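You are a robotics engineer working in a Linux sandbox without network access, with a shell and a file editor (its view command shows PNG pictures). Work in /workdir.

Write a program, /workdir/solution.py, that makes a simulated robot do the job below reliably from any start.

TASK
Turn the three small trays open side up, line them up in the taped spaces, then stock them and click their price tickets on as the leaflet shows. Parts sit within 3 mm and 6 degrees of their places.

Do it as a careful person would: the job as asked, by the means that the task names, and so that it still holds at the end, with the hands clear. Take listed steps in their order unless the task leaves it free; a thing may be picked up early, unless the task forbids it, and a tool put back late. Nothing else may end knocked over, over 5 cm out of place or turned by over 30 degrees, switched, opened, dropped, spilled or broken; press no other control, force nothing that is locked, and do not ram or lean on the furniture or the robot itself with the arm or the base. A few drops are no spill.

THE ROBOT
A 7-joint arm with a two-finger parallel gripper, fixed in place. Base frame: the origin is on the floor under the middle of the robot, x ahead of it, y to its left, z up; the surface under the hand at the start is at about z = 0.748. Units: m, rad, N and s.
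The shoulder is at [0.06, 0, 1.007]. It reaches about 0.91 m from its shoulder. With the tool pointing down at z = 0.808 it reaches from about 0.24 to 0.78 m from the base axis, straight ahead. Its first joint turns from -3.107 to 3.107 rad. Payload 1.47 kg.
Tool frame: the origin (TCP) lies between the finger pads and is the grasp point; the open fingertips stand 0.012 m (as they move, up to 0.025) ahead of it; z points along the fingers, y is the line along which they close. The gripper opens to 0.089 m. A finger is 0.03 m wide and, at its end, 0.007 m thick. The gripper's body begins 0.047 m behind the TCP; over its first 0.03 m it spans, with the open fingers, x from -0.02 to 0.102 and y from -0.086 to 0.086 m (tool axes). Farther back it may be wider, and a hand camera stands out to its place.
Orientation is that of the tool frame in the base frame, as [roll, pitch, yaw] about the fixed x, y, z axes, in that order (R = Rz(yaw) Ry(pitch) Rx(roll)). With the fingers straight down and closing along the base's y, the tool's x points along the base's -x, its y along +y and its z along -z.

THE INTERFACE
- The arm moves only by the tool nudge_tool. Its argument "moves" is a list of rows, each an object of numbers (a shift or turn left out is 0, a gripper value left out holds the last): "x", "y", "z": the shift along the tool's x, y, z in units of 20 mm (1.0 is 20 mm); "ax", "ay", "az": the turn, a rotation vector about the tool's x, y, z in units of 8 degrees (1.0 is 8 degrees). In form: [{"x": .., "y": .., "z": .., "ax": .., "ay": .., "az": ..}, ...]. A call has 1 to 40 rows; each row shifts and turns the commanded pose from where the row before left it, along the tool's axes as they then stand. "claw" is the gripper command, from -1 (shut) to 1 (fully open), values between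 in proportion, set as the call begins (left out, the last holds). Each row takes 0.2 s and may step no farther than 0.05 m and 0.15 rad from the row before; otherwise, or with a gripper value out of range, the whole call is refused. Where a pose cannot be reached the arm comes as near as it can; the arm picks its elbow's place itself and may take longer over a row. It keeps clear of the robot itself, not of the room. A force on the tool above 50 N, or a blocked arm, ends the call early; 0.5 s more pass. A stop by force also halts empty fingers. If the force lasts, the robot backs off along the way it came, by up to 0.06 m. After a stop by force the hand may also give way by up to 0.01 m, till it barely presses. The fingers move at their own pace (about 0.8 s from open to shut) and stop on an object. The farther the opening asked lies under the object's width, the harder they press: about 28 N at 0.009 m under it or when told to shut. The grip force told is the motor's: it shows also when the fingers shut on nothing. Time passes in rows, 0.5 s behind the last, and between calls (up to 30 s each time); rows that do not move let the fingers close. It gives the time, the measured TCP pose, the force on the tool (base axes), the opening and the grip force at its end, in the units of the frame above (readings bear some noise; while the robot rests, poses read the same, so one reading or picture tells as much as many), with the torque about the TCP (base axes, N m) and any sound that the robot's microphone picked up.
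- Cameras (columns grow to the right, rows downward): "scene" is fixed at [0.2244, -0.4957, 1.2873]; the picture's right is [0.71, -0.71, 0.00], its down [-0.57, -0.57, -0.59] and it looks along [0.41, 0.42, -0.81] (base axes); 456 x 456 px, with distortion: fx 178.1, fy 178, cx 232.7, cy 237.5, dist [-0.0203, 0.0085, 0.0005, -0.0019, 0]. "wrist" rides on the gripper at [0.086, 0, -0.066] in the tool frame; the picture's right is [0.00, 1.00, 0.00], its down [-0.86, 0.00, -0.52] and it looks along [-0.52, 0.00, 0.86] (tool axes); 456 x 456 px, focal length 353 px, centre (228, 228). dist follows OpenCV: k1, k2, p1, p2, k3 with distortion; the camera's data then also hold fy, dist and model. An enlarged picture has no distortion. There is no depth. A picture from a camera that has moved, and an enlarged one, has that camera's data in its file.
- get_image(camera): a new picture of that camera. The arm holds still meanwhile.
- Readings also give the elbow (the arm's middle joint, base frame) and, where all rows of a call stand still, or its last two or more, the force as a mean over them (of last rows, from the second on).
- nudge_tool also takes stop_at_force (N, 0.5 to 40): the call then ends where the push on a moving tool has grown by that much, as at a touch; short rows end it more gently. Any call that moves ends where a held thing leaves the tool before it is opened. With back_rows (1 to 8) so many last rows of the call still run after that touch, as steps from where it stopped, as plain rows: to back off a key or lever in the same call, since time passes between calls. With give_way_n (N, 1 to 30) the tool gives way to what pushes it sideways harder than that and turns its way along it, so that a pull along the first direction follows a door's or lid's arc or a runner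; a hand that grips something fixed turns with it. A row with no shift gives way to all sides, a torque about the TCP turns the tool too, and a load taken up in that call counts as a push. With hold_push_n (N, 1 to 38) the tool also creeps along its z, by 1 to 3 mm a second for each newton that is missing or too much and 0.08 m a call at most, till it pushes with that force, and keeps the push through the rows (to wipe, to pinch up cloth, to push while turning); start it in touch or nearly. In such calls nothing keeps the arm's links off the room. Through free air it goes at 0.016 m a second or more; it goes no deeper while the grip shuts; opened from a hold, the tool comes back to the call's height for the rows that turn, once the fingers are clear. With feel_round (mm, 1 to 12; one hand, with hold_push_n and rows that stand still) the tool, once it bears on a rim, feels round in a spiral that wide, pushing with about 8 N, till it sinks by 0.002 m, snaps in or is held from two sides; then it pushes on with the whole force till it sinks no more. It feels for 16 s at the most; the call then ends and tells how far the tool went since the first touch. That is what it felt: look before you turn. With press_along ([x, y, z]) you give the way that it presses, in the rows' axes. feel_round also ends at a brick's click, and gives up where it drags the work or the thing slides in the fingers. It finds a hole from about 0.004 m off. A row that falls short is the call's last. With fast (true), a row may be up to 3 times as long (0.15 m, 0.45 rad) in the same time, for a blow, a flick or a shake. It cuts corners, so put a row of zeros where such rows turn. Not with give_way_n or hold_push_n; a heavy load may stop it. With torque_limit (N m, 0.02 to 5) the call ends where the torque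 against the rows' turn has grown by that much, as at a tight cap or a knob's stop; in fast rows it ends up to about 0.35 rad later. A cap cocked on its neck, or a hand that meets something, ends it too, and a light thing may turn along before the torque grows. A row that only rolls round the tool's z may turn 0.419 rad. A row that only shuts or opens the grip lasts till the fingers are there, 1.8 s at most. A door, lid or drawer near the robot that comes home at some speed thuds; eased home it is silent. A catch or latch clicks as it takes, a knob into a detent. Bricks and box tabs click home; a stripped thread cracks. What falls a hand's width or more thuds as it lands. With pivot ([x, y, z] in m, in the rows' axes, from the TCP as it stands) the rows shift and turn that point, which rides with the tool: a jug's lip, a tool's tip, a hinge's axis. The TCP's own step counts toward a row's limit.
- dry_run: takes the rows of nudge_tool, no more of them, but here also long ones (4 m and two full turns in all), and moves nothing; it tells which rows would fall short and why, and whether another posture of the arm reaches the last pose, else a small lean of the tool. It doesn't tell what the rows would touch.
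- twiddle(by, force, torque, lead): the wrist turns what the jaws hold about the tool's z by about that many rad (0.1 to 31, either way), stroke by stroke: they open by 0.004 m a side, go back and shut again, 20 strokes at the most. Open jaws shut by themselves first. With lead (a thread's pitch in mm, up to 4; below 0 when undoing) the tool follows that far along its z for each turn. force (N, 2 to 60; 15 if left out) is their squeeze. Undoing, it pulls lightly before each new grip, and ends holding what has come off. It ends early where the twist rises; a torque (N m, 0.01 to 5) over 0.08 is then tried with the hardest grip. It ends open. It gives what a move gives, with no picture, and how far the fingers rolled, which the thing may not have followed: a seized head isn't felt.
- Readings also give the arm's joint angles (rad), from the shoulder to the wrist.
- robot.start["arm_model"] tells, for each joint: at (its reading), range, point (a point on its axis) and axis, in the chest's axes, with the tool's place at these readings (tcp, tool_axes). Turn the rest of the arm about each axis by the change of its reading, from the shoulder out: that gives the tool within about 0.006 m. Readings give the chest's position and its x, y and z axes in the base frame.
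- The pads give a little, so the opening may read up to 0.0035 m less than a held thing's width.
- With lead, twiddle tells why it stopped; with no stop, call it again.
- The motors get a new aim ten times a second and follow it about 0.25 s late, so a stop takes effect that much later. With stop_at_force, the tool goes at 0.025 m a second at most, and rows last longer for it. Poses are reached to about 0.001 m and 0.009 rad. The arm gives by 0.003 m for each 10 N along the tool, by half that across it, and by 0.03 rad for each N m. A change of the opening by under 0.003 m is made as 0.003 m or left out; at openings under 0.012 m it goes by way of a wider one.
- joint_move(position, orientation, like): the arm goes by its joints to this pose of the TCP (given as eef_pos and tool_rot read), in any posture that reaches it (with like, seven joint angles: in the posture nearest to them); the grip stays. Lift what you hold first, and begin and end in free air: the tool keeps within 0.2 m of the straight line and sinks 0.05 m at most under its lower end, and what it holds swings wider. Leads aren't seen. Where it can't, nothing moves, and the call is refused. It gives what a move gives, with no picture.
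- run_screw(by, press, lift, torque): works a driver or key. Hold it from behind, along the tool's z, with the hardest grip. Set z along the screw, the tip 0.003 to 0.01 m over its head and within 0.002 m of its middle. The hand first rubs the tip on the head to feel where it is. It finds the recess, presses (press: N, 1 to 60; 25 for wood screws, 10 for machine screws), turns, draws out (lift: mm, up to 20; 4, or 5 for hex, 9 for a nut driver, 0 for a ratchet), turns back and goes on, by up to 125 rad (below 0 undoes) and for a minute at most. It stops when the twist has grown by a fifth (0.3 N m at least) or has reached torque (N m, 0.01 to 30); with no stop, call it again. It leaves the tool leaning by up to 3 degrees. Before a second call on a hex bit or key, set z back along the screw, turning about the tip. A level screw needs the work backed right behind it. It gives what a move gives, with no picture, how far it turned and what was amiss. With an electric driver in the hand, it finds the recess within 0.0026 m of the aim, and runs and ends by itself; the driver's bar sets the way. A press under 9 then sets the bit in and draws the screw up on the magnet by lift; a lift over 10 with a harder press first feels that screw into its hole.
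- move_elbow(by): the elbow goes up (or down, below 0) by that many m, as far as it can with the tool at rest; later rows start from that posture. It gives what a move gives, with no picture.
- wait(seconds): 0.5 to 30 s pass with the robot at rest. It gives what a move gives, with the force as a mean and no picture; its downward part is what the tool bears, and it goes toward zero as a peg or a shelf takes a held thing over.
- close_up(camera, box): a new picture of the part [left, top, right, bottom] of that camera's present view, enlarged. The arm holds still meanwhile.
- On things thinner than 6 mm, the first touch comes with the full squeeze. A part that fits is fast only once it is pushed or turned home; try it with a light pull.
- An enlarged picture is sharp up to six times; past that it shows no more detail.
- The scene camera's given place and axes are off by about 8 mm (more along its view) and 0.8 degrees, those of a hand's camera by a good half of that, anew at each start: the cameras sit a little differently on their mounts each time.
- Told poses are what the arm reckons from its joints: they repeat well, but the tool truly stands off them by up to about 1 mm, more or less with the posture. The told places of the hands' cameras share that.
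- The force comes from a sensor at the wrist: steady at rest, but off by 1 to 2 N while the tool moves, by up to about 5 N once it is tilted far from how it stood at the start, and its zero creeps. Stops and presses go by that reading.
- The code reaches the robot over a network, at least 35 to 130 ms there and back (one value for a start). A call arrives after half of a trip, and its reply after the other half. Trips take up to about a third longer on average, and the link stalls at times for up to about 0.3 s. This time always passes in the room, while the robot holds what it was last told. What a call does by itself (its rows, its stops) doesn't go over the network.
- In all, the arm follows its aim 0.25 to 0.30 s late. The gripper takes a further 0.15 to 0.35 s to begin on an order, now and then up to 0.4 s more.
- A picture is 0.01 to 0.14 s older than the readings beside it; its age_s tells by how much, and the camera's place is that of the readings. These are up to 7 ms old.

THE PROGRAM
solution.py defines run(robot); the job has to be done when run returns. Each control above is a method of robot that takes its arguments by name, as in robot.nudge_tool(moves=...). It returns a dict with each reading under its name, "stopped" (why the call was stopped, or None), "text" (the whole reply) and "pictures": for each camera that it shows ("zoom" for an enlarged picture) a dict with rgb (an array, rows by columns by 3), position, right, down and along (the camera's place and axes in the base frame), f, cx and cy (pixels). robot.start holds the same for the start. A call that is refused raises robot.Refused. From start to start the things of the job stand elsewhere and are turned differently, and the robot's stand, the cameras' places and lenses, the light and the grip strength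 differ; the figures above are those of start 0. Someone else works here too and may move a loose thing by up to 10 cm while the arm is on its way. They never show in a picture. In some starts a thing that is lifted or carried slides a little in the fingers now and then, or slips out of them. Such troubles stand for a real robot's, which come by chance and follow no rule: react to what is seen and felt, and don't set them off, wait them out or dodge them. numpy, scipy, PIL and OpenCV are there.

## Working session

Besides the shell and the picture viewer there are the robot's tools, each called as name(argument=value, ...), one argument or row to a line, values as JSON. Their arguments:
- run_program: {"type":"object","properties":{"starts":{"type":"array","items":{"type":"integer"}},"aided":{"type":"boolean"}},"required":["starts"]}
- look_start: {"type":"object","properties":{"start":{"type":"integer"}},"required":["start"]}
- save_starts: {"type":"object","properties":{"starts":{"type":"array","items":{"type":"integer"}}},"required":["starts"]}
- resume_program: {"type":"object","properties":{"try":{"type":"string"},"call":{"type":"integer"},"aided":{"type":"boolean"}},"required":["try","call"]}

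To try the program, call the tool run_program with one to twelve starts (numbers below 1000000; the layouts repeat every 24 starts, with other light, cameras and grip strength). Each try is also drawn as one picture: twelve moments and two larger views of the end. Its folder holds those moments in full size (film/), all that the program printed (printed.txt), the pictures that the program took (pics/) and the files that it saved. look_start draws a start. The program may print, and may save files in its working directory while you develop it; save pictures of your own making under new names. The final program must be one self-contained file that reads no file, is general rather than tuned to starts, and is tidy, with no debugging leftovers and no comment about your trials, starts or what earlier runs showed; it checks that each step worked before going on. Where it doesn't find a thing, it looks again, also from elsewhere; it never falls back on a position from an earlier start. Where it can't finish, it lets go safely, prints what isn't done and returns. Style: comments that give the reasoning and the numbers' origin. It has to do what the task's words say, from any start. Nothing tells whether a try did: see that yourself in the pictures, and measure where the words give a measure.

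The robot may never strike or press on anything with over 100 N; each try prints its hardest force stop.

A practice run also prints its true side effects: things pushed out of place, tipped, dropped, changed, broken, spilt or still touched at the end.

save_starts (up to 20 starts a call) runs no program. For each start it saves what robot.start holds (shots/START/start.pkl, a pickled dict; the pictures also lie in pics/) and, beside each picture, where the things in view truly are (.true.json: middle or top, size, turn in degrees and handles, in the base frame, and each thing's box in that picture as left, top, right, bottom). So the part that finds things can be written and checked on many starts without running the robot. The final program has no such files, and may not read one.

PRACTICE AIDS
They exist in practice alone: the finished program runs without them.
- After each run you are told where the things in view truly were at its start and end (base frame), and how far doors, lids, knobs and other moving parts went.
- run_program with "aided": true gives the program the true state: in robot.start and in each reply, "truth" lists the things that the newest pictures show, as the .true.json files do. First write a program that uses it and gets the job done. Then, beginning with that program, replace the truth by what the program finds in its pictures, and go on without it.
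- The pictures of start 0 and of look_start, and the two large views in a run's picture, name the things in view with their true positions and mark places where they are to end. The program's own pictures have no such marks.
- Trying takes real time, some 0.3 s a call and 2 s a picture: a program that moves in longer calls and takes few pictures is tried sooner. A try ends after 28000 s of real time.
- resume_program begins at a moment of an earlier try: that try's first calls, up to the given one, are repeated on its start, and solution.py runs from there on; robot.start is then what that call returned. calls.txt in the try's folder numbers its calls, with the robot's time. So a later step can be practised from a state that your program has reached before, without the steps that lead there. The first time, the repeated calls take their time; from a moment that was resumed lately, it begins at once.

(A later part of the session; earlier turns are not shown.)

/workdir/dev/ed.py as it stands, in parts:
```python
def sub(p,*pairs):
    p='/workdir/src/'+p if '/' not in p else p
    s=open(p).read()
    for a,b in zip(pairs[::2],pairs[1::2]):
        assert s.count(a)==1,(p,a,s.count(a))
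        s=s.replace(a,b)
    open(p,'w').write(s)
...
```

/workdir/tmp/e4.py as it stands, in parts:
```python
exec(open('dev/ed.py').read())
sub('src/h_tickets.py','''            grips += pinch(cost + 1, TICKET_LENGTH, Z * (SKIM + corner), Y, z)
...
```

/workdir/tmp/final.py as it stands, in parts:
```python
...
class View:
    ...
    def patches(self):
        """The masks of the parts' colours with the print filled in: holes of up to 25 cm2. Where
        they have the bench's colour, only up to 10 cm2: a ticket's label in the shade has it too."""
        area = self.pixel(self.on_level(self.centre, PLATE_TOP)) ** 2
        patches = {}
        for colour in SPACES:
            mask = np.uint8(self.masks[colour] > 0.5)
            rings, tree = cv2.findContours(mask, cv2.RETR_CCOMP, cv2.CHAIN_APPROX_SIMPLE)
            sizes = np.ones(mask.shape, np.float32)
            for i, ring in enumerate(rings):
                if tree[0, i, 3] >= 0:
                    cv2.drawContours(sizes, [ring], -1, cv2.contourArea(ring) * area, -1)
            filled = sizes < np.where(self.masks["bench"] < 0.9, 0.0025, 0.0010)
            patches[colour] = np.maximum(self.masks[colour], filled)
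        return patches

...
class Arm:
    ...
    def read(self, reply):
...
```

```bash
cd /workdir; awk 'length>100{print FILENAME":"FNR": "$0}' tmp/final.py; cat src/a_head.py
```

```text
tmp/final.py:359:         they have the bench's colour, only up to 10 cm2: a ticket's label in the shade has it too."""
"""Sets up the tray display: turns three trays over into their taped spaces, stocks them with
cartons and clicks the price tickets on.

Every step looks with the hand camera, acts, and looks again; it is repeated until the picture
shows it done. Units are m, rad and N, in the robot's base frame unless a comment says otherwise.
"""
from contextlib import suppress
from dataclasses import dataclass, replace
from functools import cached_property, lru_cache, partial
from itertools import product

import cv2
import numpy as np
from scipy.ndimage import gaussian_filter, gaussian_filter1d
from scipy.optimize import least_squares
from scipy.spatial.transform import Rotation

DEG = np.pi / 180
X, Y, Z = np.eye(3)

# The plate. Sizes were measured with the hand camera, the places of the parts on the leaflet's
# "from above" panel. The plate's frame lies on its top, in the middle of the middle space, with x
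# away from the shopper (the robot) and y to the left.
PLATE_TOP = 0.756                   # first guess only: the height is measured with the tape
PLATE_THICK = 0.016
PLATE_HALF = (0.130, 0.440)
PLATE_MIDDLE = -0.014
TAPE_HALF = (0.086, 0.114)          # to the middle of the 5 mm tape
SPACE_PITCH = 0.238
STUD_X = -0.125
STUD_HEIGHT = 0.008
BENCH_X, BENCH_Y = (-0.190, 0.50), 0.600            # its left end stands against a wall
SPACES = {"green": 1, "yellow": 0, "blue": -1}      # from left to right, as on the leaflet
CARTON_PITCH = 0.058
NUMBER = {"carton": 3, "ticket": 1}                 # of each colour

# The parts and the leaflet, measured with the hand camera.
CARTON = {"green": (0.090, 0.042, 0.040), "yellow": (0.095, 0.040, 0.055),
          "blue": (0.100, 0.040, 0.046)}
TRAY_RIM = (0.0821, 0.1124, 0.0378)                 # half width, half length, corner radius
TRAY_BASE = (0.0717, 0.1014, 0.0275)
TRAY_FILLET, TRAY_LEAN = 0.0117, 14 * DEG           # at the foot of its walls; of its walls
TRAY_HEIGHT = 0.0603                # over the handles, on which a tray stands when upside down
HANDLE = 0.014                      # they rise so far above the rim
TRAY_FLOOR = 0.003
TICKET_LENGTH, TICKET_HEIGHT, CARD = 0.070, 0.049, 0.004
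FOOT_WIDTH, FOOT_HEIGHT = 0.020, 0.009
# A lying ticket rests on the edge of its foot and the top of its card.
LYING = np.arctan2((FOOT_WIDTH - CARD) / 2, TICKET_HEIGHT - FOOT_HEIGHT)
LEAFLET_HALF, LEAFLET_LENGTH, LEAFLET_LEAN = 0.210, 0.300, 28 * DEG

# The hand camera in the tool frame, and how far it looks back from the tool's z.
CAMERA = np.array([0.086, 0.0, -0.066])
CAMERA_TILT = np.arctan2(0.517, 0.856)
OPEN = 0.0887


class Trouble(Exception):
    """A step didn't go as planned. Whoever catches this backs off, looks again and retries."""


# ---------------------------------------------------------------------------------- geometry

def turn(vector):
    return cv2.Rodrigues(np.asarray(vector, float))[0]


def pose(place=(0, 0, 0), axes=None):
    """A frame as a 4 x 4 matrix."""
    T = np.eye(4)
    T[:3, 3] = place
    if axes is not None:
        T[:3, :3] = axes
    return T


def flat(x, y, z, yaw=0.0):
    return pose((x, y, z), turn(Z * yaw))


def spun(vector):
    return pose(axes=turn(vector))


def tool_pose(place, y, z):
    return pose(place, np.column_stack([np.cross(y, z), y, z]))


def shifted(T, by):
    return pose(by) @ T


def about(point, vector):
    """A turn about a point."""
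    return pose(point) @ spun(vector) @ pose(-point)


def inverse(T):
    return pose(-T[:3, 3] @ T[:3, :3], T[:3, :3].T)


def apply(T, points):
    return np.asarray(points) @ T[:3, :3].T + T[:3, 3]


def yaw_of(T):
    return np.arctan2(T[1, 0], T[0, 0])


def heading(yaw):
    return np.array([np.cos(yaw), np.sin(yaw), 0.0])


def wrap(angle, period=2 * np.pi):
    return (angle + period / 2) % period - period / 2


def twist(A, B):
    """The turn from A to B as a rotation vector in A's axes."""
    return Rotation.from_matrix(A[:3, :3].T @ B[:3, :3]).as_rotvec()


def apart(A, B):
    return np.linalg.norm(A[:3, 3] - B[:3, 3])


def between(A, B, count):
    """So many evenly spaced poses from A to B, both included."""
    way, spin = (B - A)[:3, 3], twist(A, B)
    return np.array([pose(A[:3, 3] + part * way, A[:3, :3] @ turn(part * spin))
                     for part in np.linspace(0, 1, count)])


def off_by(frame, goal):
    """The level distance and the angle between two frames; a half turn makes no difference."""
    return np.linalg.norm((frame - goal)[:2, 3]), abs(wrap(yaw_of(frame) - yaw_of(goal), np.pi))


def near(frame, goal, distance, degrees):
    away, angle = off_by(frame, goal)
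    return away < distance and angle < degrees * DEG


def same_way(frame, goal):
    return frame[:3, 0] @ goal[:3, 0] > 0


def facing(frame, goal):
    """The frame, half turned if that brings it nearer to the goal."""
    return frame if same_way(frame, goal) else frame @ spun(Z * np.pi)


def unit(v):
    return v / (np.linalg.norm(v, axis=-1, keepdims=True) + 1e-12)


def lattice(x, y, z):
    """Points at all combinations of the coordinates, with one array axis for each that varies."""
    return np.stack(np.meshgrid(x, y, z, indexing="ij"), -1).squeeze()


class Solid:
    """A set of boxes: their frames and half sizes."""
    SIGNS = np.array(list(product((-1, 1), repeat=3)))

    def __init__(self, frames=(), halves=()):
        self.frames, self.halves = np.reshape(frames, (-1, 4, 4)), np.reshape(halves, (-1, 3))

    @staticmethod
    def of(*spans):
        """From pairs of opposite corners."""
        low, high = np.array(spans, float).transpose(1, 0, 2)
        return Solid([pose(middle) for middle in (low + high) / 2], np.abs(high - low) / 2)

    def __add__(self, other):
        return Solid(np.vstack([self.frames, other.frames]), np.vstack([self.halves, other.halves]))

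    def moved(self, poses):
        """A copy at a pose, or one at each of several."""
        poses = np.reshape(poses, (-1, 1, 4, 4))
        return Solid(poses @ self.frames, np.tile(self.halves, (len(poses), 1)))

    def above(self, height):
        """Those of the boxes that rise above a height."""
        keep = self.frames[:, 2, 3] + (np.abs(self.frames[:, 2, :3]) * self.halves).sum(1) > height
        return Solid(self.frames[keep], self.halves[keep])

    def corners(self):
        return [apply(T, self.SIGNS * half) for T, half in zip(self.frames, self.halves)]

    def local(self, points):
        """The points in each box's frame."""
        return (points - self.frames[:, None, :3, 3]) @ self.frames[:, :3, :3]

    def encloses(self, points, depth):
        """Which of the points lie so deep in one of the boxes."""
        return (np.abs(self.local(points)) < self.halves[:, None] - depth).all(2).any(0)

    def entry(self, eye, points):
        """For each box and point: after what part of the way from the eye to the point that line
        enters the box. It is infinite where the line misses."""
        start = self.local(eye[None])
        way = (self.local(points) - start + 1e-12).transpose(2, 0, 1).copy()
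        middle, half = -start.transpose(2, 0, 1) / way, np.abs(self.halves.T[..., None] / way)
        enter, leave = (middle - half).max(0), (middle + half).min(0)
        return np.where((enter < leave) & (leave > 0), enter, np.inf)

    def hides(self, eye, points):
        return (self.entry(eye, points) < 1).any(0)

    def spacing(self, other, limit=0.03):
        """The least gap between the two (below zero where they overlap), up to `limit`. For each
        pair of boxes it is the widest gap along any of their 15 separating axes."""
        outside = np.abs(other.local(self.frames[:, :3, 3])) - other.halves[:, None]
        near = np.linalg.norm(np.maximum(outside, 0), axis=2) - np.linalg.norm(self.halves, axis=1)
        j, i = np.nonzero(near < limit)
        if not len(i):
            return limit
        back = self.frames[i, :3, :3].transpose(0, 2, 1)
        R, t = back @ other.frames[j, :3, :3], back @ (other.frames[j] - self.frames[i])[:, :3, 3:]
        a, b, size = self.halves[i][:, :, None], other.halves[j][:, None], np.abs(R)
        u, v = [1, 2, 0], [2, 0, 1]
        edges = (np.abs(t[:, v] * R[:, u] - t[:, u] * R[:, v]) - a[:, u] * size[:, v]
                 - a[:, v] * size[:, u] - b[..., u] * size[..., v] - b[..., v] * size[..., u])
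        edges = np.where(size < 0.999, edges / np.sqrt(np.maximum(1 - R ** 2, 1e-3)), -1)
        mine = np.abs(t) - a - (size * b).sum(2, keepdims=True)
        theirs = np.abs((t * R).sum(1)) - b[:, 0] - (size * a).sum(1)
        gaps = np.max([edges.max((1, 2)), mine.max((1, 2)), theirs.max(1)], axis=0)
        return min(limit, gaps.min())


def fingertip(gap):
    """How far the fingertips stand ahead of the TCP: they swing on links of 55 mm."""
    return np.sqrt(0.055 ** 2 - (gap / 2 - 0.0089) ** 2) - 0.030


@lru_cache(maxsize=None)
def fingers(gap):
    """Both fingers in the tool frame: pad, the rib on its back (felt out on an edge), link and
    knuckle."""
    y, z = gap / 2, fingertip(gap)
    knuckle = 0.057 + 0.33 * gap
    parts = [(0.015, y, y + 0.007, z, z - 0.036), (0.007, y, y + 0.0145, z - 0.008, z - 0.040),
             (0.011, y + 0.004, y + 0.022, z - 0.039, z - 0.048),
             (0.015, y + 0.004, y + 0.034, z - 0.048, z - 0.062),
             (0.015, 0.020, knuckle, z - 0.062, -0.095)]
    return Solid.of(*[((-x, side * y0, z0), (x, side * y1, z1))
                      for side in (-1, 1) for x, y0, y1, z0, z1 in parts])


# The gripper's nose and body, the plug on its back, the camera and its stalk.
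PALM = Solid.of(((-0.020, -0.035, -0.047), (0.020, 0.035, -0.077)),
                ((-0.038, -0.052, -0.077), (0.038, 0.052, -0.150)),
                ((-0.043, -0.043, -0.150), (0.043, 0.043, -0.270)),
                ((-0.062, -0.022, -0.080), (-0.038, 0.022, -0.135)),
                ((0.070, -0.016, -0.054), (0.104, 0.016, -0.070)),
                ((0.070, -0.016, -0.070), (0.114, 0.016, -0.098)),
                ((0.038, -0.008, -0.080), (0.090, 0.008, -0.140)))


@lru_cache(maxsize=None)
def hand(gap):
    return fingers(gap) + PALM
```

```bash
cd /workdir; grep -v -E "^\s*(LOG|DBG|SHOW|KEEP)\(" src/f_trays.py
```

```text
# ----------------------------------------------------------------------------------- the trays

# An upturned tray stands on its handles, so its long rims are 14 mm off the plate. One finger goes
# under the far rim and levers it up while the studs hold the near rim; the other finger then shuts
# on the wall, and the hand swings the tray over.
STAGE_X = STUD_X + 0.094            # the tray's middle for that: its rim 9 mm from the studs
RIM_DEPTH = 0.022                   # how far the fingers reach over the rim
# The tray's angle, the hand's pitch (degrees), and how far the finger has been pushed in.
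LEVER = ((5, 50, 0.002), (10, 48, 0.004), (15, 46, 0.008), (22, 43, 0.016), (30, 39, 0.022),
         (40, 34, 0.025), (50, 30, 0.025))
# The hand then shuts in steps: its opening, and how much nearer the rim comes as the tray rears up.
SHUT = ((0.062, 0.010), (0.036, 0.020))
WALL = 0.004                        # the opening that is shut on the wall, rim and all
# As steep as leaves the upper finger 4 mm over the tray: the hand then clears the cartons behind.
HOOK_PITCH, HOOK_HEIGHT = 51, 0.0078
CLEAR = 0.010                       # under a tray that is swung over; it may hang 5 mm low


def see_tray(scene, colour):
    """Looks at the tray of that space from above. If it doesn't show well there, it is sought
    from three sides, and then looked at where it is."""
    tray = scene.all("tray", colour)[0]
    for distance in (0.38, 0.46):
        views = [scene.view(tray.place + 0.01 * X, 0.33)]
        found = refine(tray, views, reaches=FINE)
        if found.quality < 0.85:
            found = find_tray(views, tray.place, 0.1)
        if not found or found.quality < 0.8:
            views += [scene.view(tray.place, distance, leaned(Z, side * DEG, 15 * DEG))
                      for side in (90, 200, 340)]
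            found = find_tray(views, tray.place, 0.12)
        if found:
            moved, frame = apart(found.frame, tray.frame), facing(found.frame, scene.plate)
            tray = scene.renew(tray, replace(found, colour=colour, frame=frame))
            if moved < 0.04:
                break
    if not found:
        raise Trouble(f"the tray of the {colour} space isn't to be seen")
    scene.notice(views[0])
    return tray


def approach(scene, plans, *but):
    """A plan is a path for the tool, and the hand's opening at each of its poses. Takes the hand
    to the start of the first plan that is clear, and gives its path. If loose things are in the
    way of all, one of them is set aside."""
    blocked = None
    for path, gaps in plans:
        swept = sum((hand(gap).moved(T) for T, gap in zip(path, gaps)), Solid())
        postures = scene.postures_along(path)
        if postures is not None and swept.spacing(scene.obstacles(*but, *scene.loose())) > 0.001:
            if swept.spacing(scene.obstacles(*but)) > 0.001:
                scene.travel(path[0], postures[0])
                scene.arm.grip(gaps[0])
                return path
            blocked = blocked or swept
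    if blocked:
        make_room(scene, blocked, 0.002)
    raise Trouble("something was in the hand's way" if blocked else "the tray can't be reached")


def hanging(scene, tray):
    """The end (1 or -1) of an upturned tray whose handle has dropped off the plate, or 0."""
    return next((end for end in (1, -1)
                 if apply(tray.frame, Y * end * TRAY_RIM[1])[2] < scene.plate[2, 3] - 0.006), 0)


def lift_handle(scene, tray, end):
    """Gets a dropped handle back on the plate. The fingertips press the tray's end against the
    plate's, and take it up by their friction; at the top it slides in."""
    arm, gap, plans = scene.arm, 0.040, []
    inward = -end * unit(tray.frame[:3, 1] * (1, 1, 0))
    along = np.cross(inward, Z)
    wall = apply(tray.frame, (0, end * 0.1050, TRAY_HEIGHT - 0.024))      # halfway up
    for lean, side in product((0, 10 * DEG, 20 * DEG), (1, -1)):      # leaning, it reaches farther
        upright = tool_pose(wall - inward * FINGER_HALF + Z * fingertip(gap), side * along, -Z)
        start = shifted(about(wall, -along * lean) @ upright, -0.008 * inward)
        plans.append(([shifted(start, 0.08 * Z), start, shifted(start, 0.09 * inward + 0.02 * Z)],
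                      [gap] * 3))
    _, start, _ = approach(scene, plans, *scene.all("tray"))
    if arm.slide(start, step=0.005, stop_at_force=5):
        raise Trouble("the fingers met something beside the tray")
    caught = arm.slide(shifted(start, 0.09 * inward), step=0.002, stop_at_force=4)
    if caught:
        # The wall leans by 14 degrees; going up at 20 keeps the pressure on.
        top = shifted(arm.tool, 0.022 * Z + 0.009 * inward)
        arm.slide(shifted(arm.tool, 0.001 * inward), top, step=0.002, pressing=True)
        arm.slide(shifted(top, 0.03 * inward), step=0.003, stop_at_force=6)
    x, y, _ = tray.place + (arm.tool - start)[:3, 3] - 0.008 * inward
    scene.renew(tray, replace(tray, frame=flat(x, y, scene.plate[2, 3], yaw_of(tray.frame))))
    arm.slide(shifted(arm.tool, 0.07 * Z - 0.01 * inward))


def drag_tray(scene, tray, goal):
    """Presses both open fingertips on an upturned tray and slides it. They hold better on the
    plastic than the tray does on the plate, but creep, so the slide is quick and a little long."""
    way, angle = (goal - tray.frame)[:3, 3], wrap(yaw_of(goal) - yaw_of(tray.frame))
    more = 0.06 * angle + np.clip(angle, -1.5 * DEG, 1.5 * DEG)
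    beyond, plans = shifted(goal, 0.03 * way) @ spun(Z * more), []
    for side in (1, -1):
        touch = tool_pose(Z * (TRAY_HEIGHT + fingertip(OPEN)), -side * Y, -Z)
        start, end = tray.frame @ touch, beyond @ touch
        plans.append(([shifted(start, 0.07 * Z), start, end, shifted(end, 0.07 * Z)], [OPEN] * 4))
    _, start, end, _ = approach(scene, plans, *scene.all("tray"))
    scene.renew(tray, replace(tray, frame=goal))
    press_and_slide(scene.arm, start, end, 6)


def at_rim(frame, point, pitch, gap, camera, depth=0.0):
    """The tool pointing back over a tray and down by `pitch` degrees, with the lower pad's face
    on a point (in the tray's frame) and its tip `depth` past it."""
    z = -np.cos(pitch * DEG) * X - np.sin(pitch * DEG) * Z
    up = np.cross(Y, z)
    return frame @ tool_pose(point + up * gap / 2 - z * (fingertip(gap) - depth), camera * up, z)


def raised_rim(degrees):
    """The far rim of an upturned tray at that angle. The tray first tips over the ends of its
    handles, 22 mm from its middle, and from 14 degrees on over the near rim."""
    half, lean = TRAY_RIM[0], turn(-Y * degrees * DEG)
    if degrees < 14:
        return lean @ (half + 0.022, 0, HANDLE) - 0.022 * X
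    return lean @ (2 * half, 0, 0) - (half + 0.0015) * X


def flip_plan(start, goal, aside, back, camera):
    """The hand's way for turning a tray over, taking its rim at `aside` from the middle. A tray
    that slips while it is on edge topples toward the bench's front, only 65 mm from the studs. So
    it is drawn `back` from there before it leaves the plate, and then swung down round its foot,
    just over the plate."""
    start, goal = start @ pose(aside * Y), goal @ pose(aside * Y)
    tip = np.array([TRAY_RIM[0] + 0.004, 0, HOOK_HEIGHT])
    path = [at_rim(start, tip + by, HOOK_PITCH + steeper, OPEN, camera)
            for by, steeper in ((0.08 * Z, 8), (0, 0), (-0.011 * X, 0))]
    for angle, pitch, push in LEVER:
        rim = raised_rim(angle) - push * X
        path.append(at_rim(start, rim, pitch, OPEN, camera, 0.011))
    gaps = [OPEN] * len(path) + [gap for gap, _ in SHUT] + [WALL] * 7
    path += [at_rim(start, rim - nearer * X, pitch, gap, camera, 0.011) for gap, nearer in SHUT]
    drawn = shifted(path[-1], back * goal[:3, 0])
    lifted = shifted(drawn, 0.020 * Z)      # 5 mm more than lets the tray swing through upright
    # The tray hangs nearly level when the hand is 8 degrees past upright.
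    level = at_rim(np.eye(4), np.array([-0.072, 0, 0.047]), 98, WALL, camera, RIM_DEPTH)
    parts, tipped = np.linspace(1, 0, 5), Y * (98 - pitch) * DEG
    swing = [goal @ about(TRAY_BASE[0] * X, part * tipped) @ level for part in parts]
    short = (lifted - swing[0])[:3, 3] * (1, 1, 0)
    swing = [shifted(T, part ** 3 * short + CLEAR * Z) for T, part in zip(swing, parts)]
    return path + [drawn, lifted, *swing[1:], goal @ level], gaps


def flip_tray(scene, tray, goal):
    """Turns an upturned tray over, drawing it as far back as the arm reaches. Where the middle of
    its rim is out of reach, the rim is taken nearer by, but still opposite the studs."""
    arm, asides = scene.arm, (0, -0.02 * np.sign(tray.place[1]))
    plans = (flip_plan(tray.frame, goal, *choice)
             for choice in product(asides, np.linspace(0.1, 0, 11), (1, -1)))
    *path, down = approach(scene, plans, tray)
    (_, hook, under, *lever, half_shut, shut, drawn, lifted), swing = path[:-4], path[-4:]
    arm.slide(shifted(hook, 0.012 * Z), step=0.02)
    if arm.slide(hook, step=0.003, stop_at_force=6) and apart(arm.tool, hook) > 0.003:
        raise Trouble("the finger met something beside the tray")
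    arm.slide(under, step=0.003)
    arm.slide(*lever, step=0.006)
    for (gap, _), T in zip(SHUT, (half_shut, shut)):
        arm.slide(T, step=0.005, claw=arm.claw(gap))
    arm.grip(0)
    # The tray is jammed till it has been lifted. As it snaps flat between the pads, the robot may
    # take it for lost and stop; the opening tells whether it is.
    for T in (drawn, lifted):
        with suppress(Trouble):
            arm.slide(T, step=0.006)
    arm.slide(lifted, step=0.004)
    if not holds(arm, WALL + 0.001):
        raise Trouble("the tray's wall isn't between the fingers")
    arm.slide(*swing, step=0.012)
    arm.slide(shifted(down, -0.004 * Z), step=0.002, stop_at_force=3)
    arm.grip(0.016)
    scene.renew(tray, replace(tray, state="up", frame=goal))
    arm.slide(arm.aim @ pose(-0.07 * Z), step=0.015)


def shift_tray(scene, tray, goal):
    """Pinches a long wall of an upright tray and slides it. An empty one that stands far off is
    lifted, as the studs or the plate's edge may be in its way."""
    arm, opening, plans = scene.arm, 0.018, []
    lift = 0.035 * Z * (not scene.inside(tray) and not near(tray.frame, goal, 0.025, 20))
    for y, half, camera in product((0, 0.03, -0.03), (spun(Z * np.pi), np.eye(4)), (1, -1)):
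        rim = np.array([-0.0778, y, 0.047])     # the wall's top, just inside the rim's bead
        wall = at_rim(half, rim, 90 + TRAY_LEAN / DEG, WALL, camera, RIM_DEPTH)
        start, end, back = tray.frame @ wall, goal @ wall, pose(-0.07 * Z)
        path = [start @ back, start, shifted(start, lift), shifted(end, lift), end, end @ back]
        plans.append((path, [opening] * 6))
    _, start, *way, end, away = approach(scene, plans, tray)
    arm.slide(start @ pose(-0.032 * Z))
    if arm.slide(start, step=0.004, stop_at_force=4):
        raise Trouble("the fingers met something at the tray's wall")
    arm.grip(0)
    if not arm.holding:
        arm.grip(opening)
        raise Trouble("the fingers missed the tray's wall")
    if arm.slide(*way if lift.any() else (), end, step=0.003, stop_at_force=12):
        raise Trouble("the tray is caught on something")
    arm.grip(opening)
    for thing in [tray, *scene.inside(tray)]:
        scene.renew(thing, replace(thing, frame=goal @ inverse(tray.frame) @ thing.frame))
    arm.slide(away, step=0.015)


def stage(scene, colour):
    """Where an upturned tray is turned over; the outer ones stand 10 mm aside to make room."""
    return scene.space(colour) @ pose((STAGE_X, 0.010 * SPACES[colour], 0))


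def stage_tray(scene, colour):
    for degrees in (3, 3, 3, 5, 5, 5):
        tray = see_tray(scene, colour)
        if tray.state == "up" or near(tray.frame, stage(scene, colour), 0.0013 * degrees, degrees):
            return tray
        if hanging(scene, tray):
            lift_handle(scene, tray, hanging(scene, tray))
        else:
            drag_tray(scene, tray, stage(scene, colour))
    raise Trouble("the tray doesn't slide to where it is to be turned")


def turn_tray(scene, colour):
    for _ in range(3):
        tray = stage_tray(scene, colour)
        if tray.state == "up":
            return
        flip_tray(scene, tray, scene.space(colour))
    raise Trouble("the tray doesn't turn over")


def line_up_tray(scene, colour, aim=0.001):
    """The tray has to be within 3 mm, and pictures are true to about half a millimetre. A shift is
    true to about one, so the `aim` is eased if it is missed twice."""
    for eased in (0, 0, 0.0016, 0.0022, 0.0024, 0.0024):
        tray = see_tray(scene, colour)
        if tray.state == "down":
            turn_tray(scene, colour)
        elif near(tray.frame, scene.space(colour), max(aim, eased), 1.2):
            return
        else:
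            shift_tray(scene, tray, scene.space(colour))
    raise Trouble("the tray doesn't come to its space")
```

```bash
cd /workdir; grep -v -E "^\s*(LOG|DBG|SHOW|KEEP)\(" src/b_vision.py | sed -n '1,26p;126,520p'
```

```text
# ------------------------------------------------------------------------------------ seeing

def sample(image, uv):
    """The image's values at pixel places (a pixel's middle is at +0.5); NaN outside."""
    uv = (uv - 0.5).astype(np.float32)
    return cv2.remap(image, uv[..., 0], uv[..., 1], cv2.INTER_LINEAR, borderValue=(np.nan,) * 3)


def ramp(value, low, high):
    return np.clip((value - low) / (high - low), 0, 1)


def mean_of(values, axis=0):
    """The mean of the values that aren't NaN; 0 where there are none."""
    return np.nansum(values, axis) / np.maximum(np.isfinite(values).sum(axis), 1)


def slope(values, blur=4):
    """The change for each pixel along profiles that are sampled every quarter pixel."""
    return 4 * gaussian_filter1d(values, blur, axis=1, order=1, mode="nearest", truncate=2.5)


def disc(radius):
    return cv2.getStructuringElement(cv2.MORPH_ELLIPSE, (2 * max(round(radius), 1) + 1,) * 2)


                   (CARD / 2, TICKET_LENGTH / 2, TICKET_HEIGHT)))
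LAID = pose((-TICKET_HEIGHT / 2, 0, FOOT_WIDTH / 2 * np.cos(LYING) + FOOT_HEIGHT * np.sin(LYING)),
            turn(Y * (np.pi / 2 + LYING)))


def tray_hull():
    """Points on an upright tray's outside: rounded rectangles at the rim and round the fillet."""
    rings = [(*TRAY_RIM, TRAY_HEIGHT - HANDLE - down) for down in (0.001, 0.003)]
    for angle in np.linspace(0, np.pi / 2, 4):
        rings.append((*(np.array(TRAY_BASE) - TRAY_FILLET * (1 - np.cos(angle))),
                      TRAY_FILLET * (1 - np.sin(angle))))
    angles = np.repeat(np.arange(4), 8) * np.pi / 2 + np.tile(np.linspace(0, np.pi / 2, 8), 4)
    arc = np.c_[np.cos(angles), np.sin(angles)]
    corner = np.repeat([(1, 1), (-1, 1), (-1, -1), (1, -1)], 8, axis=0)
    return np.vstack([np.c_[corner * (a - r, b - r) + r * arc, np.full(32, z)]
                      for a, b, r, z in rings])


def tray_walls():
    """An upright tray as boxes: its floor, its handles, and eight leaning walls (four of them for
    the corners) that are as thick as the rim."""
    (a, b, r), rim = TRAY_RIM, TRAY_HEIGHT - HANDLE
    solid = Solid.of(((-0.055, -0.085, 0), (0.055, 0.085, TRAY_FLOOR)),
                     *[((-0.045, end * (b - 0.005), rim), (0.045, end * b, TRAY_HEIGHT))
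                       for end in (-1, 1)])
    for angle in np.arange(8) * np.pi / 4:
        x, y, _ = np.sign(heading(angle).round(3))
        half = r * np.tan(np.pi / 8) + (a - r) * (x == 0) + (b - r) * (y == 0)
        top = flat(x * (a - r), y * (b - r), rim, angle) @ pose(r * X, turn(Y * TRAY_LEAN))
        solid += Solid.of(((-0.006, -half, -rim), (0, half, 0))).moved(top)
    return solid


TRAY_HULL, TRAY_WALLS = tray_hull(), tray_walls()


@dataclass(eq=False)
class Thing:
    """A carton, ticket or tray. Its frame lies on the surface that it rests on. Along x a carton's
    print reads, a standing ticket's label faces, and a lying ticket's card points."""
    kind: str
    colour: str
    state: str          # "up" as it is to end, "lying" (a ticket), "down" (a tray), or "askew"
    frame: np.ndarray   # if askew, the body's frame
    quality: float = 0.0
    new: bool = False   # it has turned up, or been touched or let fall, and may lie anyhow
    among: Solid = Solid()      # things of its own colour, against which its outline doesn't show

    def __str__(self):
        return f"{self.colour} {self.kind}"

    @property
    def place(self):
        return self.frame[:3, 3]

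    @property
    def body(self):
        """The frame that is fixed in the thing: the same as `frame` while it stands up."""
        if self.state == "down":
            return self.frame @ pose(Z * TRAY_HEIGHT, turn(Y * np.pi))
        return self.frame @ LAID if self.state == "lying" else self.frame

    @property
    def middle(self):
        """In the body's frame."""
        return np.vstack(self.shape.corners()).max(0) * Z / 2

    @property
    def centre(self):
        """The middle, in the base frame."""
        return apply(self.body, self.middle)

    @cached_property
    def shape(self):
        """In the body's frame."""
        if self.kind != "carton":
            return TICKET if self.kind == "ticket" else TRAY_WALLS
        length, width, height = CARTON[self.colour]
        return Solid.of(((-length / 2, -width / 2, 0), (length / 2, width / 2, height)))

    @cached_property
    def solid(self):
        return self.shape.moved(self.body)

    def parts(self):
        """Convex parts, each as points."""
        return [apply(self.body, TRAY_HULL)] if self.kind == "tray" else self.solid.corners()

    def outline(self, view):
        """Points on the outline as that view sees it, 3 px apart, with their edges' directions
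        and outward directions."""
        found = []
        for points in self.parts():
            uv = np.clip(view.project(points), -2000, 2000)
            ring = cv2.convexHull(uv.astype(np.float32), returnPoints=False).ravel()
            ends = np.roll(ring, -1)
            marks = np.r_[0, np.cumsum(np.linalg.norm(uv[ends] - uv[ring], axis=1))]
            edge, part = np.divmod(np.interp(np.arange(1.5, marks[-1], 3), marks,
                                             np.arange(len(marks))), 1)
            start, way = points[ring][np.int32(edge)], (points[ends] - points[ring])[np.int32(edge)]
            at = start + part[:, None] * way
            found.append(np.stack([at, unit(way), unit(at - points.mean(0))], 1))
        at, along, outward = np.vstack(found).transpose(1, 0, 2)
        if self.kind == "tray":         # the hull leaves the handles out
            x, y, z = np.abs(apply(inverse(self.body), at)).T
            keep = (x > 0.048) | (y < 0.08) | (z < 0.03)
        else:                           # a ticket's foot and card also lie against each other
            normal = unit(np.cross(at - view.eye, along))
            beside = at + 0.0003 * normal * np.sign((normal * outward).sum(1))[:, None]
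            keep = ~(self.solid + self.among).hides(view.eye, beside + 0.5 * (beside - view.eye))
        return at[keep], along[keep], outward[keep]


# How far from its expected place an outline is sought, round by round.
ROUGH, FINE = (0.008, 0.005, 0.003, 0.0015, 0.001), (0.003, 0.0015, 0.001)


def edges_of(thing, view, reach, others):
    """Looks for the thing's outline within `reach` of where it is expected. From afar the edge of
    its colour counts; from near, the steepest step in the picture, which blur doesn't shift.
    Gives the points found, their pixel places and normals, and how many were visible, of all."""
    at, along, outward = thing.outline(view)
    if not len(at):
        return at, np.zeros((0, 2)), np.zeros((0, 2)), 0, 0
    span = max(reach / view.pixel(thing.place), 1.5) + 3
    if thing.kind == "tray":
        values, places, normal = view.across(view.rgb.min(2), at, along, outward, span)
        strength = -slope(values) / 6
    elif reach > 0.002:
        values, places, normal = view.across(view.masks[thing.colour], at, along, outward, span)
        strength = -slope(values) / 0.07
        strength[:, :-8] *= 1 - values[:, 8:]
    else:
        values, places, normal = view.across(view.rgb, at, along, outward, span)
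        strength = np.linalg.norm(slope(values), axis=2) / 5
    strength, places = strength[:, 12:-12], places[:, 12:-12]
    visible = np.isfinite(strength).all(1) & ~others.hides(view.eye, at + 0.002 * Z)
    strength = np.nan_to_num(strength)
    best = (strength * (1 - 0.3 * np.linspace(-1, 1, strength.shape[1]) ** 2)).argmax(1)
    rows = np.arange(len(at))
    found = visible & (strength[rows, best] > 1) & (best > 0) & (best < strength.shape[1] - 1)
    return at[found], places[rows, best][found], normal[found], visible.sum(), len(at)


def refine(thing, views, others=Solid(), reaches=ROUGH, level=True):
    """Fits a thing's frame to its outline; if `level`, it keeps its height and its lean. In a
    blurred picture the whole outline may lie up to 0.8 px in or out, so that is fitted too. The
    thing's quality becomes the share of the visible outline that lies on an edge."""
    free = [0, 1, 5, 6] if level else list(range(7))

    def motion(x):
        step = np.zeros(7)
        step[free] = x
        return shifted(about(thing.place, step[3:6] / 0.04), step[:3])

    def misses(x):      # in pixels; a weak pull holds what the edges leave free
        T, swell = motion(x), 0.8 * np.tanh(x[-1] / 0.0005)
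        return np.concatenate([view.off_line(apply(T, at), uv, normal) + swell
                               for view, at, uv, normal, _, _ in seen] + [x / 0.01])

    for reach in reaches:
        seen = [(view, *edges_of(thing, view, reach, others)) for view in views]
        if sum(len(s[1]) for s in seen) < 12:
            return replace(thing, quality=0.0)
        scale = max(0.4, reach / views[0].pixel(thing.place) / 4)
        fit = least_squares(misses, np.zeros(len(free)), loss="cauchy", f_scale=scale,
                            x_scale=1e-3, ftol=1e-4)
        thing = replace(thing, frame=motion(fit.x) @ thing.frame)
    # Told poses are true to about a millimetre, so each of several views may shift by that much;
    # but not for a tray, whose lean would go unnoticed then.
    sway = 0.0012 if len(views) > 1 and thing.kind != "tray" else 0
    pixel, (_, _, _, normals, visible, whole) = views[0].pixel(thing.place), zip(*seen)
    shifts = np.array(list(product(np.linspace(-sway, sway, 5) / pixel, repeat=2)))
    by_view = np.split(fit.fun, np.cumsum([len(normal) for normal in normals]))
    on_edge = sum((np.abs(miss - shifts @ normal.T) < max(1.0, 0.0007 / pixel)).sum(1).max()
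                  for miss, normal in zip(by_view, normals))
    return replace(thing, quality=float(on_edge / max(sum(visible), 0.5 * max(whole))))


def match(thing, view, evidence, reach, hollow=False):
    """Tries the thing at every yaw, within `reach` of its place. The score is the evidence inside
    its outline (if hollow, just inside) less that in a 5 mm band around it. Gives the best
    (score, thing) of each half turn."""
    radius, step = (0.16, 3) if thing.kind == "tray" else (0.075, 10)
    rise = {"tray": 0.045, "carton": 0.03, "ticket": 0.01}[thing.kind] * Z     # of its outline
    pixel, middle = view.pixel(thing.place + rise), view.project(thing.place + rise)
    shrink = max(1, round(0.002 / pixel))
    band = disc(max(2, 0.005 / pixel / shrink))
    half, slack = (int(length / pixel / shrink) + 2 for length in (radius, reach))
    origin, size = np.round(middle - (half + slack) * shrink), 2 * (half + slack)
    # What is out of sight counts as 0.4: a little against the thing, inside and in the band.
    known = np.float32((evidence - 0.4) * view.clear)
    window = cv2.resize(cv2.warpAffine(known, np.c_[np.eye(2), -origin], (size * shrink,) * 2),
                        (size, size), interpolation=cv2.INTER_AREA)
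    best = {}
    for degrees in range(0, 360 if thing.state == "lying" else 180, step):
        parts = replace(thing, frame=flat(*thing.place, degrees * DEG)).parts()
        inside = view.draw(parts, (2 * half,) * 2, origin + slack * shrink, shrink)
        around = cv2.dilate(inside, band) - inside
        if hollow:
            inside -= cv2.erode(inside, band)
        kernel = np.float32(inside / max(inside.sum(), 1) - around / max(around.sum(), 1))
        _, top, _, at = cv2.minMaxLoc(cv2.matchTemplate(window, kernel, cv2.TM_CCORR))
        place = view.on_level(middle + (np.array(at) - slack) * shrink, (thing.place + rise)[2])
        best[degrees] = (top, replace(thing, frame=flat(*(place - rise), degrees * DEG)))
    first = max(best, key=lambda d: best[d][0])
    return [best[d] for d in (first, (first + 180) % 360) if d in best]


def cover(thing, view, others):
    """Of the thing's outline, filled: the share that the picture can show, and the share of that
    which has the thing's colour."""
    inside = view.draw(thing.parts())
    whole = cv2.contourArea(cv2.convexHull(np.float32(view.project(np.vstack(thing.parts())))))
    at = thing.outline(view)[0]
    visible = inside * view.clear
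    if not len(at) or visible.sum() < 20:
        return 0.0, 0.0
    share = min(1, visible.sum() / (0.9 * whole)) - others.hides(view.eye, at + 0.002 * Z).mean()
    return share, (view.patches[thing.colour] * visible).sum() / visible.sum()


def identify(colour, place, reach, view, evidence, others):
    """The carton or ticket that best explains a patch of colour, or None. A ticket's outline also
    fits three edges of a carton's top, so it has to match the patch better than a carton does."""
    carton, *tickets = [
        found for kind, state in (("carton", "up"), ("ticket", "lying"), ("ticket", "up"))
        for found in match(Thing(kind, colour, state, pose(place)), view, evidence, reach)]
    top = max(score for score, _ in [carton, *tickets])
    if top < 0.4:
        return None
    rivals = [found for found in tickets if top > carton[0] + 0.05 and found[0] > top - 0.2]
    fits = [(score, refine(thing, [view], others)) for score, thing in [carton, *rivals]]
    thing = max(fits, key=lambda fit: fit[0] + 2 * fit[1].quality)[1]
    return thing if thing.quality > 0.55 else None


def explains(thing, patch, view, others):
    """Whether a thing lies on the patch, in good view and not inside another. Where the picture
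    cuts the patch off, a ticket isn't believed: the end of a carton may pass for one."""
    cut = (patch > cv2.erode(view.clear, disc(3), borderValue=0)).any()
    return ((view.draw(thing.parts()) & patch).any() and cover(thing, view, others)[0] > 0.7
            and thing.solid.spacing(others) > -0.006 and not (cut and thing.kind == "ticket"))


def sight_lines(view, points, colour, known, others):
    """Lines of sight through points: after how many times the point's distance each meets
    something, and whether it shows the colour (1) or not (-1). One that ends on a `known` thing
    of that colour tells nothing (0)."""
    values = np.nan_to_num(2 * view.at(view.patches[colour], points[None])[0] - 1)
    beyond = 2 * points - view.eye
    ends = others.entry(view.eye, beyond).min(0, initial=1)
    return 2 * ends, values * (known.entry(view.eye, beyond) > ends + 0.01).all(0)


def thickest(views, place, reach, *sought):
    """The middle of the largest lump within `reach` of a place, and up to 0.11 over the bench,
    that several views show in the colour. Each view that shows another there counts twice."""
    across, up = np.arange(-reach, reach + 0.001, 0.007), np.arange(-0.01, 0.11, 0.007)
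    grid = lattice(place[0] + across, place[1] + across, PLATE_TOP + up)
    points, votes = grid.reshape(-1, 3), -1
    for view in views:
        ends, values = sight_lines(view, points, *sought)
        votes += (ends > 1) * np.minimum(values, 2 * values)
    lumps = gaussian_filter(np.maximum(votes, 0).reshape(grid.shape[:3]), 2, mode="constant")
    return points[lumps.argmax()]


def fan(view, point, *sought):
    """Lines of sight 5 mm apart round a point: their start, their ends and what they show."""
    steps = np.arange(-15, 16) * 0.005
    grid = lattice(steps, steps, 0).reshape(-1, 3)
    points = point + grid[np.linalg.norm(grid, axis=1) < 0.078] @ view.frame[:3, :3].T
    lengths, values = sight_lines(view, points, *sought)
    ends = view.eye + lengths[:, None] * (points - view.eye)
    return view.eye, ends[values != 0], values[values != 0]


def tumble(thing, lines, others, rng):
    """Seeks a thing in any pose near its place: random poses are scored by the lines of sight
    that they cross, and the best are varied in ever smaller steps. Gives (score, thing) pairs,
    best first; the score is 1 if all of the colour is explained and nothing is inside `others`."""
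    probes = np.vstack(Solid(thing.shape.frames, 0.7 * thing.shape.halves).corners()) - thing.middle
    coloured = max(sum(values[values > 0].sum() for _, _, values in lines), 1)

    def scores(frames):
        boxes, total = thing.shape.moved(frames @ pose(-thing.middle)), 0
        for eye, ends, values in lines:
            crossed = (boxes.entry(eye, ends) < 1).reshape(len(frames), -1, len(ends)).any(1)
            total += crossed @ values
        points = probes @ frames[:, :3, :3].transpose(0, 2, 1) + frames[:, None, :3, 3]
        inside = others.encloses(points.reshape(-1, 3), 0.002).reshape(len(frames), -1)
        return total / coloured - inside.mean(1)

    def varied(frames, shift, angle):
        frames = frames.copy()
        frames[:, :3, 3] += rng.normal(size=(len(frames), 3)) * shift
        turns = Rotation.from_rotvec(rng.normal(size=(len(frames), 3)) * angle)
        frames[:, :3, :3] = turns.as_matrix() @ frames[:, :3, :3]
        return frames

    frames = varied(np.tile(pose(thing.place), (2400, 1, 1)), 0.013, 3)
    frames = frames[np.concatenate([scores(part) for part in np.split(frames, 8)]).argsort()[-16:]]
    for size in np.geomspace(1, 0.15, 12):
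        trials = varied(np.repeat(frames, 24, 0), 0.005 * size, 0.2 * size)
        trials[::24] = frames
        frames = trials[24 * np.arange(16) + scores(trials).reshape(16, 24).argmax(1)]
    found = [(score, replace(thing, state="askew", frame=frame @ pose(-thing.middle)))
             for score, frame in zip(scores(frames), frames)]
    return sorted(found, key=lambda pair: -pair[0])


def quarter_turns(carton, views, others):
    """By how many quarter turns about its length a carton's frame has to be rolled so that z
    points to its top. The barcode on each end is at the bottom, on green cartons at the right."""
    steps = np.linspace(-0.015, 0.015, 15)
    grid, down = lattice(0, steps, steps).reshape(-1, 3), np.zeros(3)
    for view, end in product(views, (X, -X)):
        face = apply(carton.body, carton.middle + end * CARTON[carton.colour][0] / 2 + grid)
        toward = unit(view.eye - face.mean(0)) @ carton.body[:3, :3] @ end
        plain = view.at(view.masks[carton.colour], face[None])[0]
        plain[others.hides(view.eye, face + 0.01 * (view.eye - face))] = np.nan
        if toward > 0.25 and np.isfinite(plain).mean() > 0.7:
            barcode = mean_of((np.nanmean(plain) - plain)[:, None] * grid)
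            down += toward * (np.cross(barcode, end) if carton.colour == "green" else barcode)
    if np.linalg.norm(down) < 0.0003:       # no end was seen: the top is taken to be uppermost
        down = -carton.body[2, :3]
    return round(np.arctan2(down[1], -down[2]) / (np.pi / 2))


def print_side(carton, view):
    """Near 1 if the print on a carton's top reads along x, near -1 if against it. Where the
    lettering ends lies a blank strip; the same strip at the other end is full of letters."""
    def busy(end):      # the strip's place is given in parts of the carton's size
        strip = lattice(end * np.linspace(0.14, 0.22, 8), np.linspace(-0.37, 0.37, 30), 1)
        red = view.at(view.rgb[..., 0], apply(carton.frame, strip * CARTON[carton.colour]))
        return np.abs(np.diff(red)).mean()

    behind, ahead = busy(-1), busy(1)
    return np.nan_to_num((behind - ahead) / (behind + ahead + 1))


def label_side(ticket, view):
    """Above zero if a standing ticket's label faces along x. The back is all of the ticket's
    colour, the labelled side only to a third."""
    toward = unit(view.eye - ticket.place) @ ticket.frame[:3, 0]
    face = lattice(np.sign(toward) * CARD / 2, np.linspace(-0.025, 0.025, 21),
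                   np.linspace(0.018, 0.042, 9))
    coloured = view.at(view.masks[ticket.colour], apply(ticket.frame, face))
    return toward * (0.65 - mean_of(coloured.ravel())) * (abs(toward) > 0.2)


def oriented(thing, views):
    """The thing with its frame half turned if its print or its label says so."""
    side, doubt = (print_side, 0.3) if thing.kind == "carton" else (label_side, 0)
    if thing.state == "up" and sum(side(thing, view) for view in views) < -doubt:
        return replace(thing, frame=thing.frame @ spun(Z * np.pi))
    return thing


def find_tray(views, place, reach):
    """The tray within `reach` of a place on the plate, either way up, or None. An upturned one
    shows as a pale patch. An upright one is shaded and may be stocked, but its outline is still
    lighter inside than outside. A right fit has a quality of about 0.9, a wrong one of 0.5."""
    fits = []
    for view in views:
        light = view.rgb.min(2)
        contrast = 0.4 + 0.5 * np.tanh((light - cv2.blur(light, (15, 15))) / 10)
        for state, evidence in (("down", view.masks["pale"]), ("down", contrast), ("up", contrast)):
            tray = Thing("tray", "", state, pose(place))
            for within in (reach, 0.015):       # the second time with the right perspective
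                tray = match(tray, view, evidence, within, hollow=evidence is contrast)[0][1]
            fits.append(refine(tray, views))
    best = max(fits, key=lambda tray: tray.quality)
    other = refine(replace(best, state="up" if best.state == "down" else "down"), views)
    best = max(best, other, key=lambda tray: tray.quality)
    if len(views) > 2 and best.quality < 0.8:       # it may lean on something
        fits = [refine(tray, views, reaches=(0.012, *ROUGH), level=False)
                for tray in fits + [other]]
        best = max(best, *fits, key=lambda tray: tray.quality)
    return best if best.quality > 0.72 else None


# ------------------------------------------------------------ the plate and the camera's mount

# Edges of an open finger that the hand camera sees, in the tool frame, as measured with it:
# the pad's end, the finger's end and its back. Each has a start, an end and an outward direction.
FINGER_EDGES = (((0.011, 0.0446, 0.0113), (-0.011, 0.0446, 0.0113), -Y),
                ((0.0142, 0.0475, 0.0117), (0.0142, 0.0510, 0.0117), Z),
                ((0.0142, 0.0526, 0.009), (0.0142, 0.0526, 0.002), Y))


def white_balance(pictures):
    """The gains that make the bright, nearly grey pixels (trays and leaflet) grey."""
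    pixels = np.vstack([picture["rgb"].reshape(-1, 3) for picture in pictures]).astype(float)
```

```bash
cd /workdir; grep -v -E "^\s*(LOG|DBG|SHOW|KEEP)\(" src/b_vision.py | sed -n '520,700p'
```

```text
    pixels = np.vstack([picture["rgb"].reshape(-1, 3) for picture in pictures]).astype(float)
    white = (pixels.min(1) > 140) & (pixels.max(1) < 240) & (np.ptp(pixels, axis=1) < 45)
    cast = np.median(pixels[white], axis=0) if white.sum() > 500 else np.ones(3)
    return cast[1] / cast


def find_plate(views):
    """The plate's frame to within a centimetre, and a score. The pictures are laid on a 4 mm grid
    and searched for the plate's outline (not brown inside, brown outside) and the tape's lines."""
    cell = 0.004
    grid = lattice(np.arange(0.1, 0.8, cell), np.arange(-0.9, 0.9, cell), PLATE_TOP)
    brown, yellow = (np.float32(mean_of([view.at(view.masks[name] - 0.5, grid) for view in views]))
                     for name in ("bench", "yellow"))
    yellow -= cv2.blur(yellow, (7, 7))
    dx, dy = np.meshgrid(np.arange(-60, 61) * cell, np.arange(-130, 131) * cell, indexing="ij")
    best = (-np.inf, None)
    for yaw in np.arange(-15, 16) * DEG:
        u, v = np.cos(yaw) * dx + np.sin(yaw) * dy, np.cos(yaw) * dy - np.sin(yaw) * dx
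        out = np.maximum(np.abs(u - PLATE_MIDDLE) - PLATE_HALF[0], np.abs(v) - PLATE_HALF[1])
        border = np.sign(out) * (np.abs(out) < 0.02)
        v = v - np.clip(np.round(v / SPACE_PITCH), -1, 1) * SPACE_PITCH
        lines = np.abs(np.maximum(np.abs(u) - TAPE_HALF[0], np.abs(v) - TAPE_HALF[1])) < 0.003
        score = 2 * sum(cv2.filter2D(image, -1, np.float32(kernel / np.abs(kernel).sum()),
                                     borderType=cv2.BORDER_CONSTANT)
                        for image, kernel in ((brown, border), (yellow, 1.0 * lines)))
        at = np.unravel_index(score.argmax(), score.shape)
        if score[at] > best[0]:
            best = (score[at], flat(*grid[at], yaw))
    return best


def tape_points():
    """Points on the tape's middle lines, the lines' directions, and whether two lines run there,
    10 mm apart, between two spaces."""
    points = [((side * TAPE_HALF[0], k * SPACE_PITCH + y, 0.0), Y, False)
              for k in SPACES.values() for side in (-1, 1) for y in np.arange(-0.104, 0.105, 0.008)]
    points += [((x, side * y, 0.0), X, double) for side in (-1, 1)
               for y, double in ((SPACE_PITCH + TAPE_HALF[1], False), (SPACE_PITCH / 2, True))
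               for x in np.arange(-0.076, 0.077, 0.004)]
    return [np.array(column) for column in zip(*points)]


def finger_edges(views, tool):
    """The open fingertips' edges in the first view, taken at that tool pose: points, their pixel
    places and normals. In the mean of all views the fingers are sharp and all else is grey."""
    mean, found = np.mean([view.rgb for view in views], axis=(0, 3)), []
    for (start, end, outward), side in product(FINGER_EDGES, ((1, 1, 1), (1, -1, 1))):
        at = apply(tool, np.linspace(start, end, 5) * side)
        uv = views[0].project(at)
        normal = unit(uv[-1] - uv[0])[::-1] * (1, -1)
        outside = views[0].project(apply(tool, (start + 1e-3 * outward) * side))
        normal *= np.sign((outside - uv[0]) @ normal)
        places = uv[:, None] + np.arange(-60, 61)[:, None] / 4 * normal
        best = np.nan_to_num(slope(sample(mean, places)))[:, 12:-12].argmax(1) + 12
        found.append((at, places[np.arange(5), best], np.tile(normal, (5, 1))))
    return [np.vstack(column) for column in zip(*found)]


def tape_lines(view, plate, reach):
    """Looks for the tape within `reach` of where it is expected. Gives the points found (in the
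    plate's frame), their pixel places and the lines' normals in the picture."""
    points, along, double = tape_points()
    steps = np.arange(-reach - 0.010, reach + 0.010, 0.00025)
    uv = view.project(apply(plate, points[:, None] + steps[:, None] * np.cross(along, Z)[:, None]))
    profile = sample(view.rgb[..., :2].min(2) - view.rgb[..., 2], uv)
    # A line shows as a rise in yellow 2.5 mm (10 steps) before its middle and a fall as far behind.
    change = gaussian_filter1d(np.nan_to_num(profile), 3, axis=1, order=1)
    flanks = np.array([np.roll(change, 10, 1), -np.roll(change, -10, 1)])
    flanks = np.vstack([np.where(double[:, None], np.roll(flanks, k, 2), flanks)
                        for k in (-20, 20)])[..., 40:-40]
    best, rows = flanks.sum(0).argmax(1), np.arange(len(points))
    good = (np.isfinite(profile).all(1) & (flanks[:, rows, best].min(0) > 1.2)
            & (best > 0) & (best < flanks.shape[2] - 1))
    way = view.project(apply(plate, points + 1e-3 * along)) - view.project(apply(plate, points))
    return points[good], uv[rows, best + 40][good], (unit(way)[:, ::-1] * (1, -1))[good]


def calibrate(views, plate, tool):
    """Fits the plate's frame and the camera's mount, which is off by up to 10 mm and a degree, to
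    the tape as seen from all sides and, once that is close, to the fingertips as well (`tool` is
    the first view's). Gives both and the median miss in pixels."""
    def placed(x):
        for view in views:
            view.remount(x[:6])
        return flat(*x[6:])

    def misses(x):      # the mount is held lightly to its told accuracy
        plate = placed(x)
        on_tape = [view.off_line(apply(plate, at), *line) for view, at, *line in tape]
        on_tips = [] if rough else views[0].off_line(*tips)
        return np.concatenate([*on_tape, on_tips, x[:3] / 0.013, x[3:6] / 0.03])

    x = np.r_[np.zeros(6), plate[:3, 3], yaw_of(plate)]
    for reach in (0.015, 0.008, 0.004, 0.003, 0.003):
        plate, rough = placed(x), reach > 0.005
        tape = [(view, *tape_lines(view, plate, reach)) for view in views]
        count = sum(len(at) for _, at, _, _ in tape)
        if count < 150:
            return plate, x[:6], np.inf
        if not rough:       # thirty points against thousands: they count twenty times
            tips = [np.tile(column, (20, 1)) for column in finger_edges(views, tool)]
        fit = least_squares(misses, x, loss="soft_l1" if rough else "cauchy",
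                            f_scale=1.0 if rough else 0.4, x_scale=0.01)
        x = fit.x
    return placed(x), x[:6], np.median(np.abs(fit.fun[:count]))


def find_leaflet(views, plate):
    """The leaflet's frame (the middle of its lower edge, on the bench), or None. It is where
    pale meets brown along the lower edge and up the first 5 cm of both sides."""
    up = np.array([np.sin(LEAFLET_LEAN), 0, np.cos(LEAFLET_LEAN)])
    lower = np.linspace(-1, 1, 21)[:, None] * (LEAFLET_HALF - 0.01) * Y
    sides = [np.linspace(0.01, 0.05, 5)[:, None] * up + side * LEAFLET_HALF * Y for side in (-1, 1)]
    inside = np.vstack([lower + 0.006 * up, sides[0] + 0.005 * Y, sides[1] - 0.005 * Y])
    outside = np.vstack([lower - 0.005 * X, sides[0] - 0.005 * Y, sides[1] + 0.005 * Y])
    best = np.array([0.30, 0.0, 0.0])
    coarse, fine = ((0.008, 0.010, 3 * DEG), (14, 22, 5)), ((0.002, 0.002, DEG), (4, 10, 3))
    for steps, counts in (coarse, fine):
        trials = best + np.array(list(product(*[np.arange(-n, n + 1) for n in counts]))) * steps
        frames = plate @ np.array([flat(x, y, -PLATE_THICK, yaw) for x, y, yaw in trials])
        scores = 0
        for points, name in ((inside, "pale"), (outside, "bench")):
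            places = points @ frames[:, :3, :3].transpose(0, 2, 1) + frames[:, None, :3, 3]
            values = mean_of([view.at(view.masks[name], places) for view in views])
            scores = scores + values.mean(1) / 2
        best = trials[scores.argmax()]
    return frames[scores.argmax()] if scores.max() > 0.6 else None
```

```bash
cd /workdir; python - <<'EOF'
exec(open('dev/ed.py').read())
sub('src/b_vision.py','''holes of up to 25 cm2. Where
        they have the bench's colour, only up to 10 cm2: a ticket's label in the shade has it too."""''','''holes of up to 25 cm2. If they
        have the bench's colour, which a ticket's label has in the shade, only up to 10 cm2."""''')
EOF
python dev/final.py tmp/final.py; dev/build.sh
```

```text
2567 lines; over 100: 0 max 100
long get_bearings 47
```

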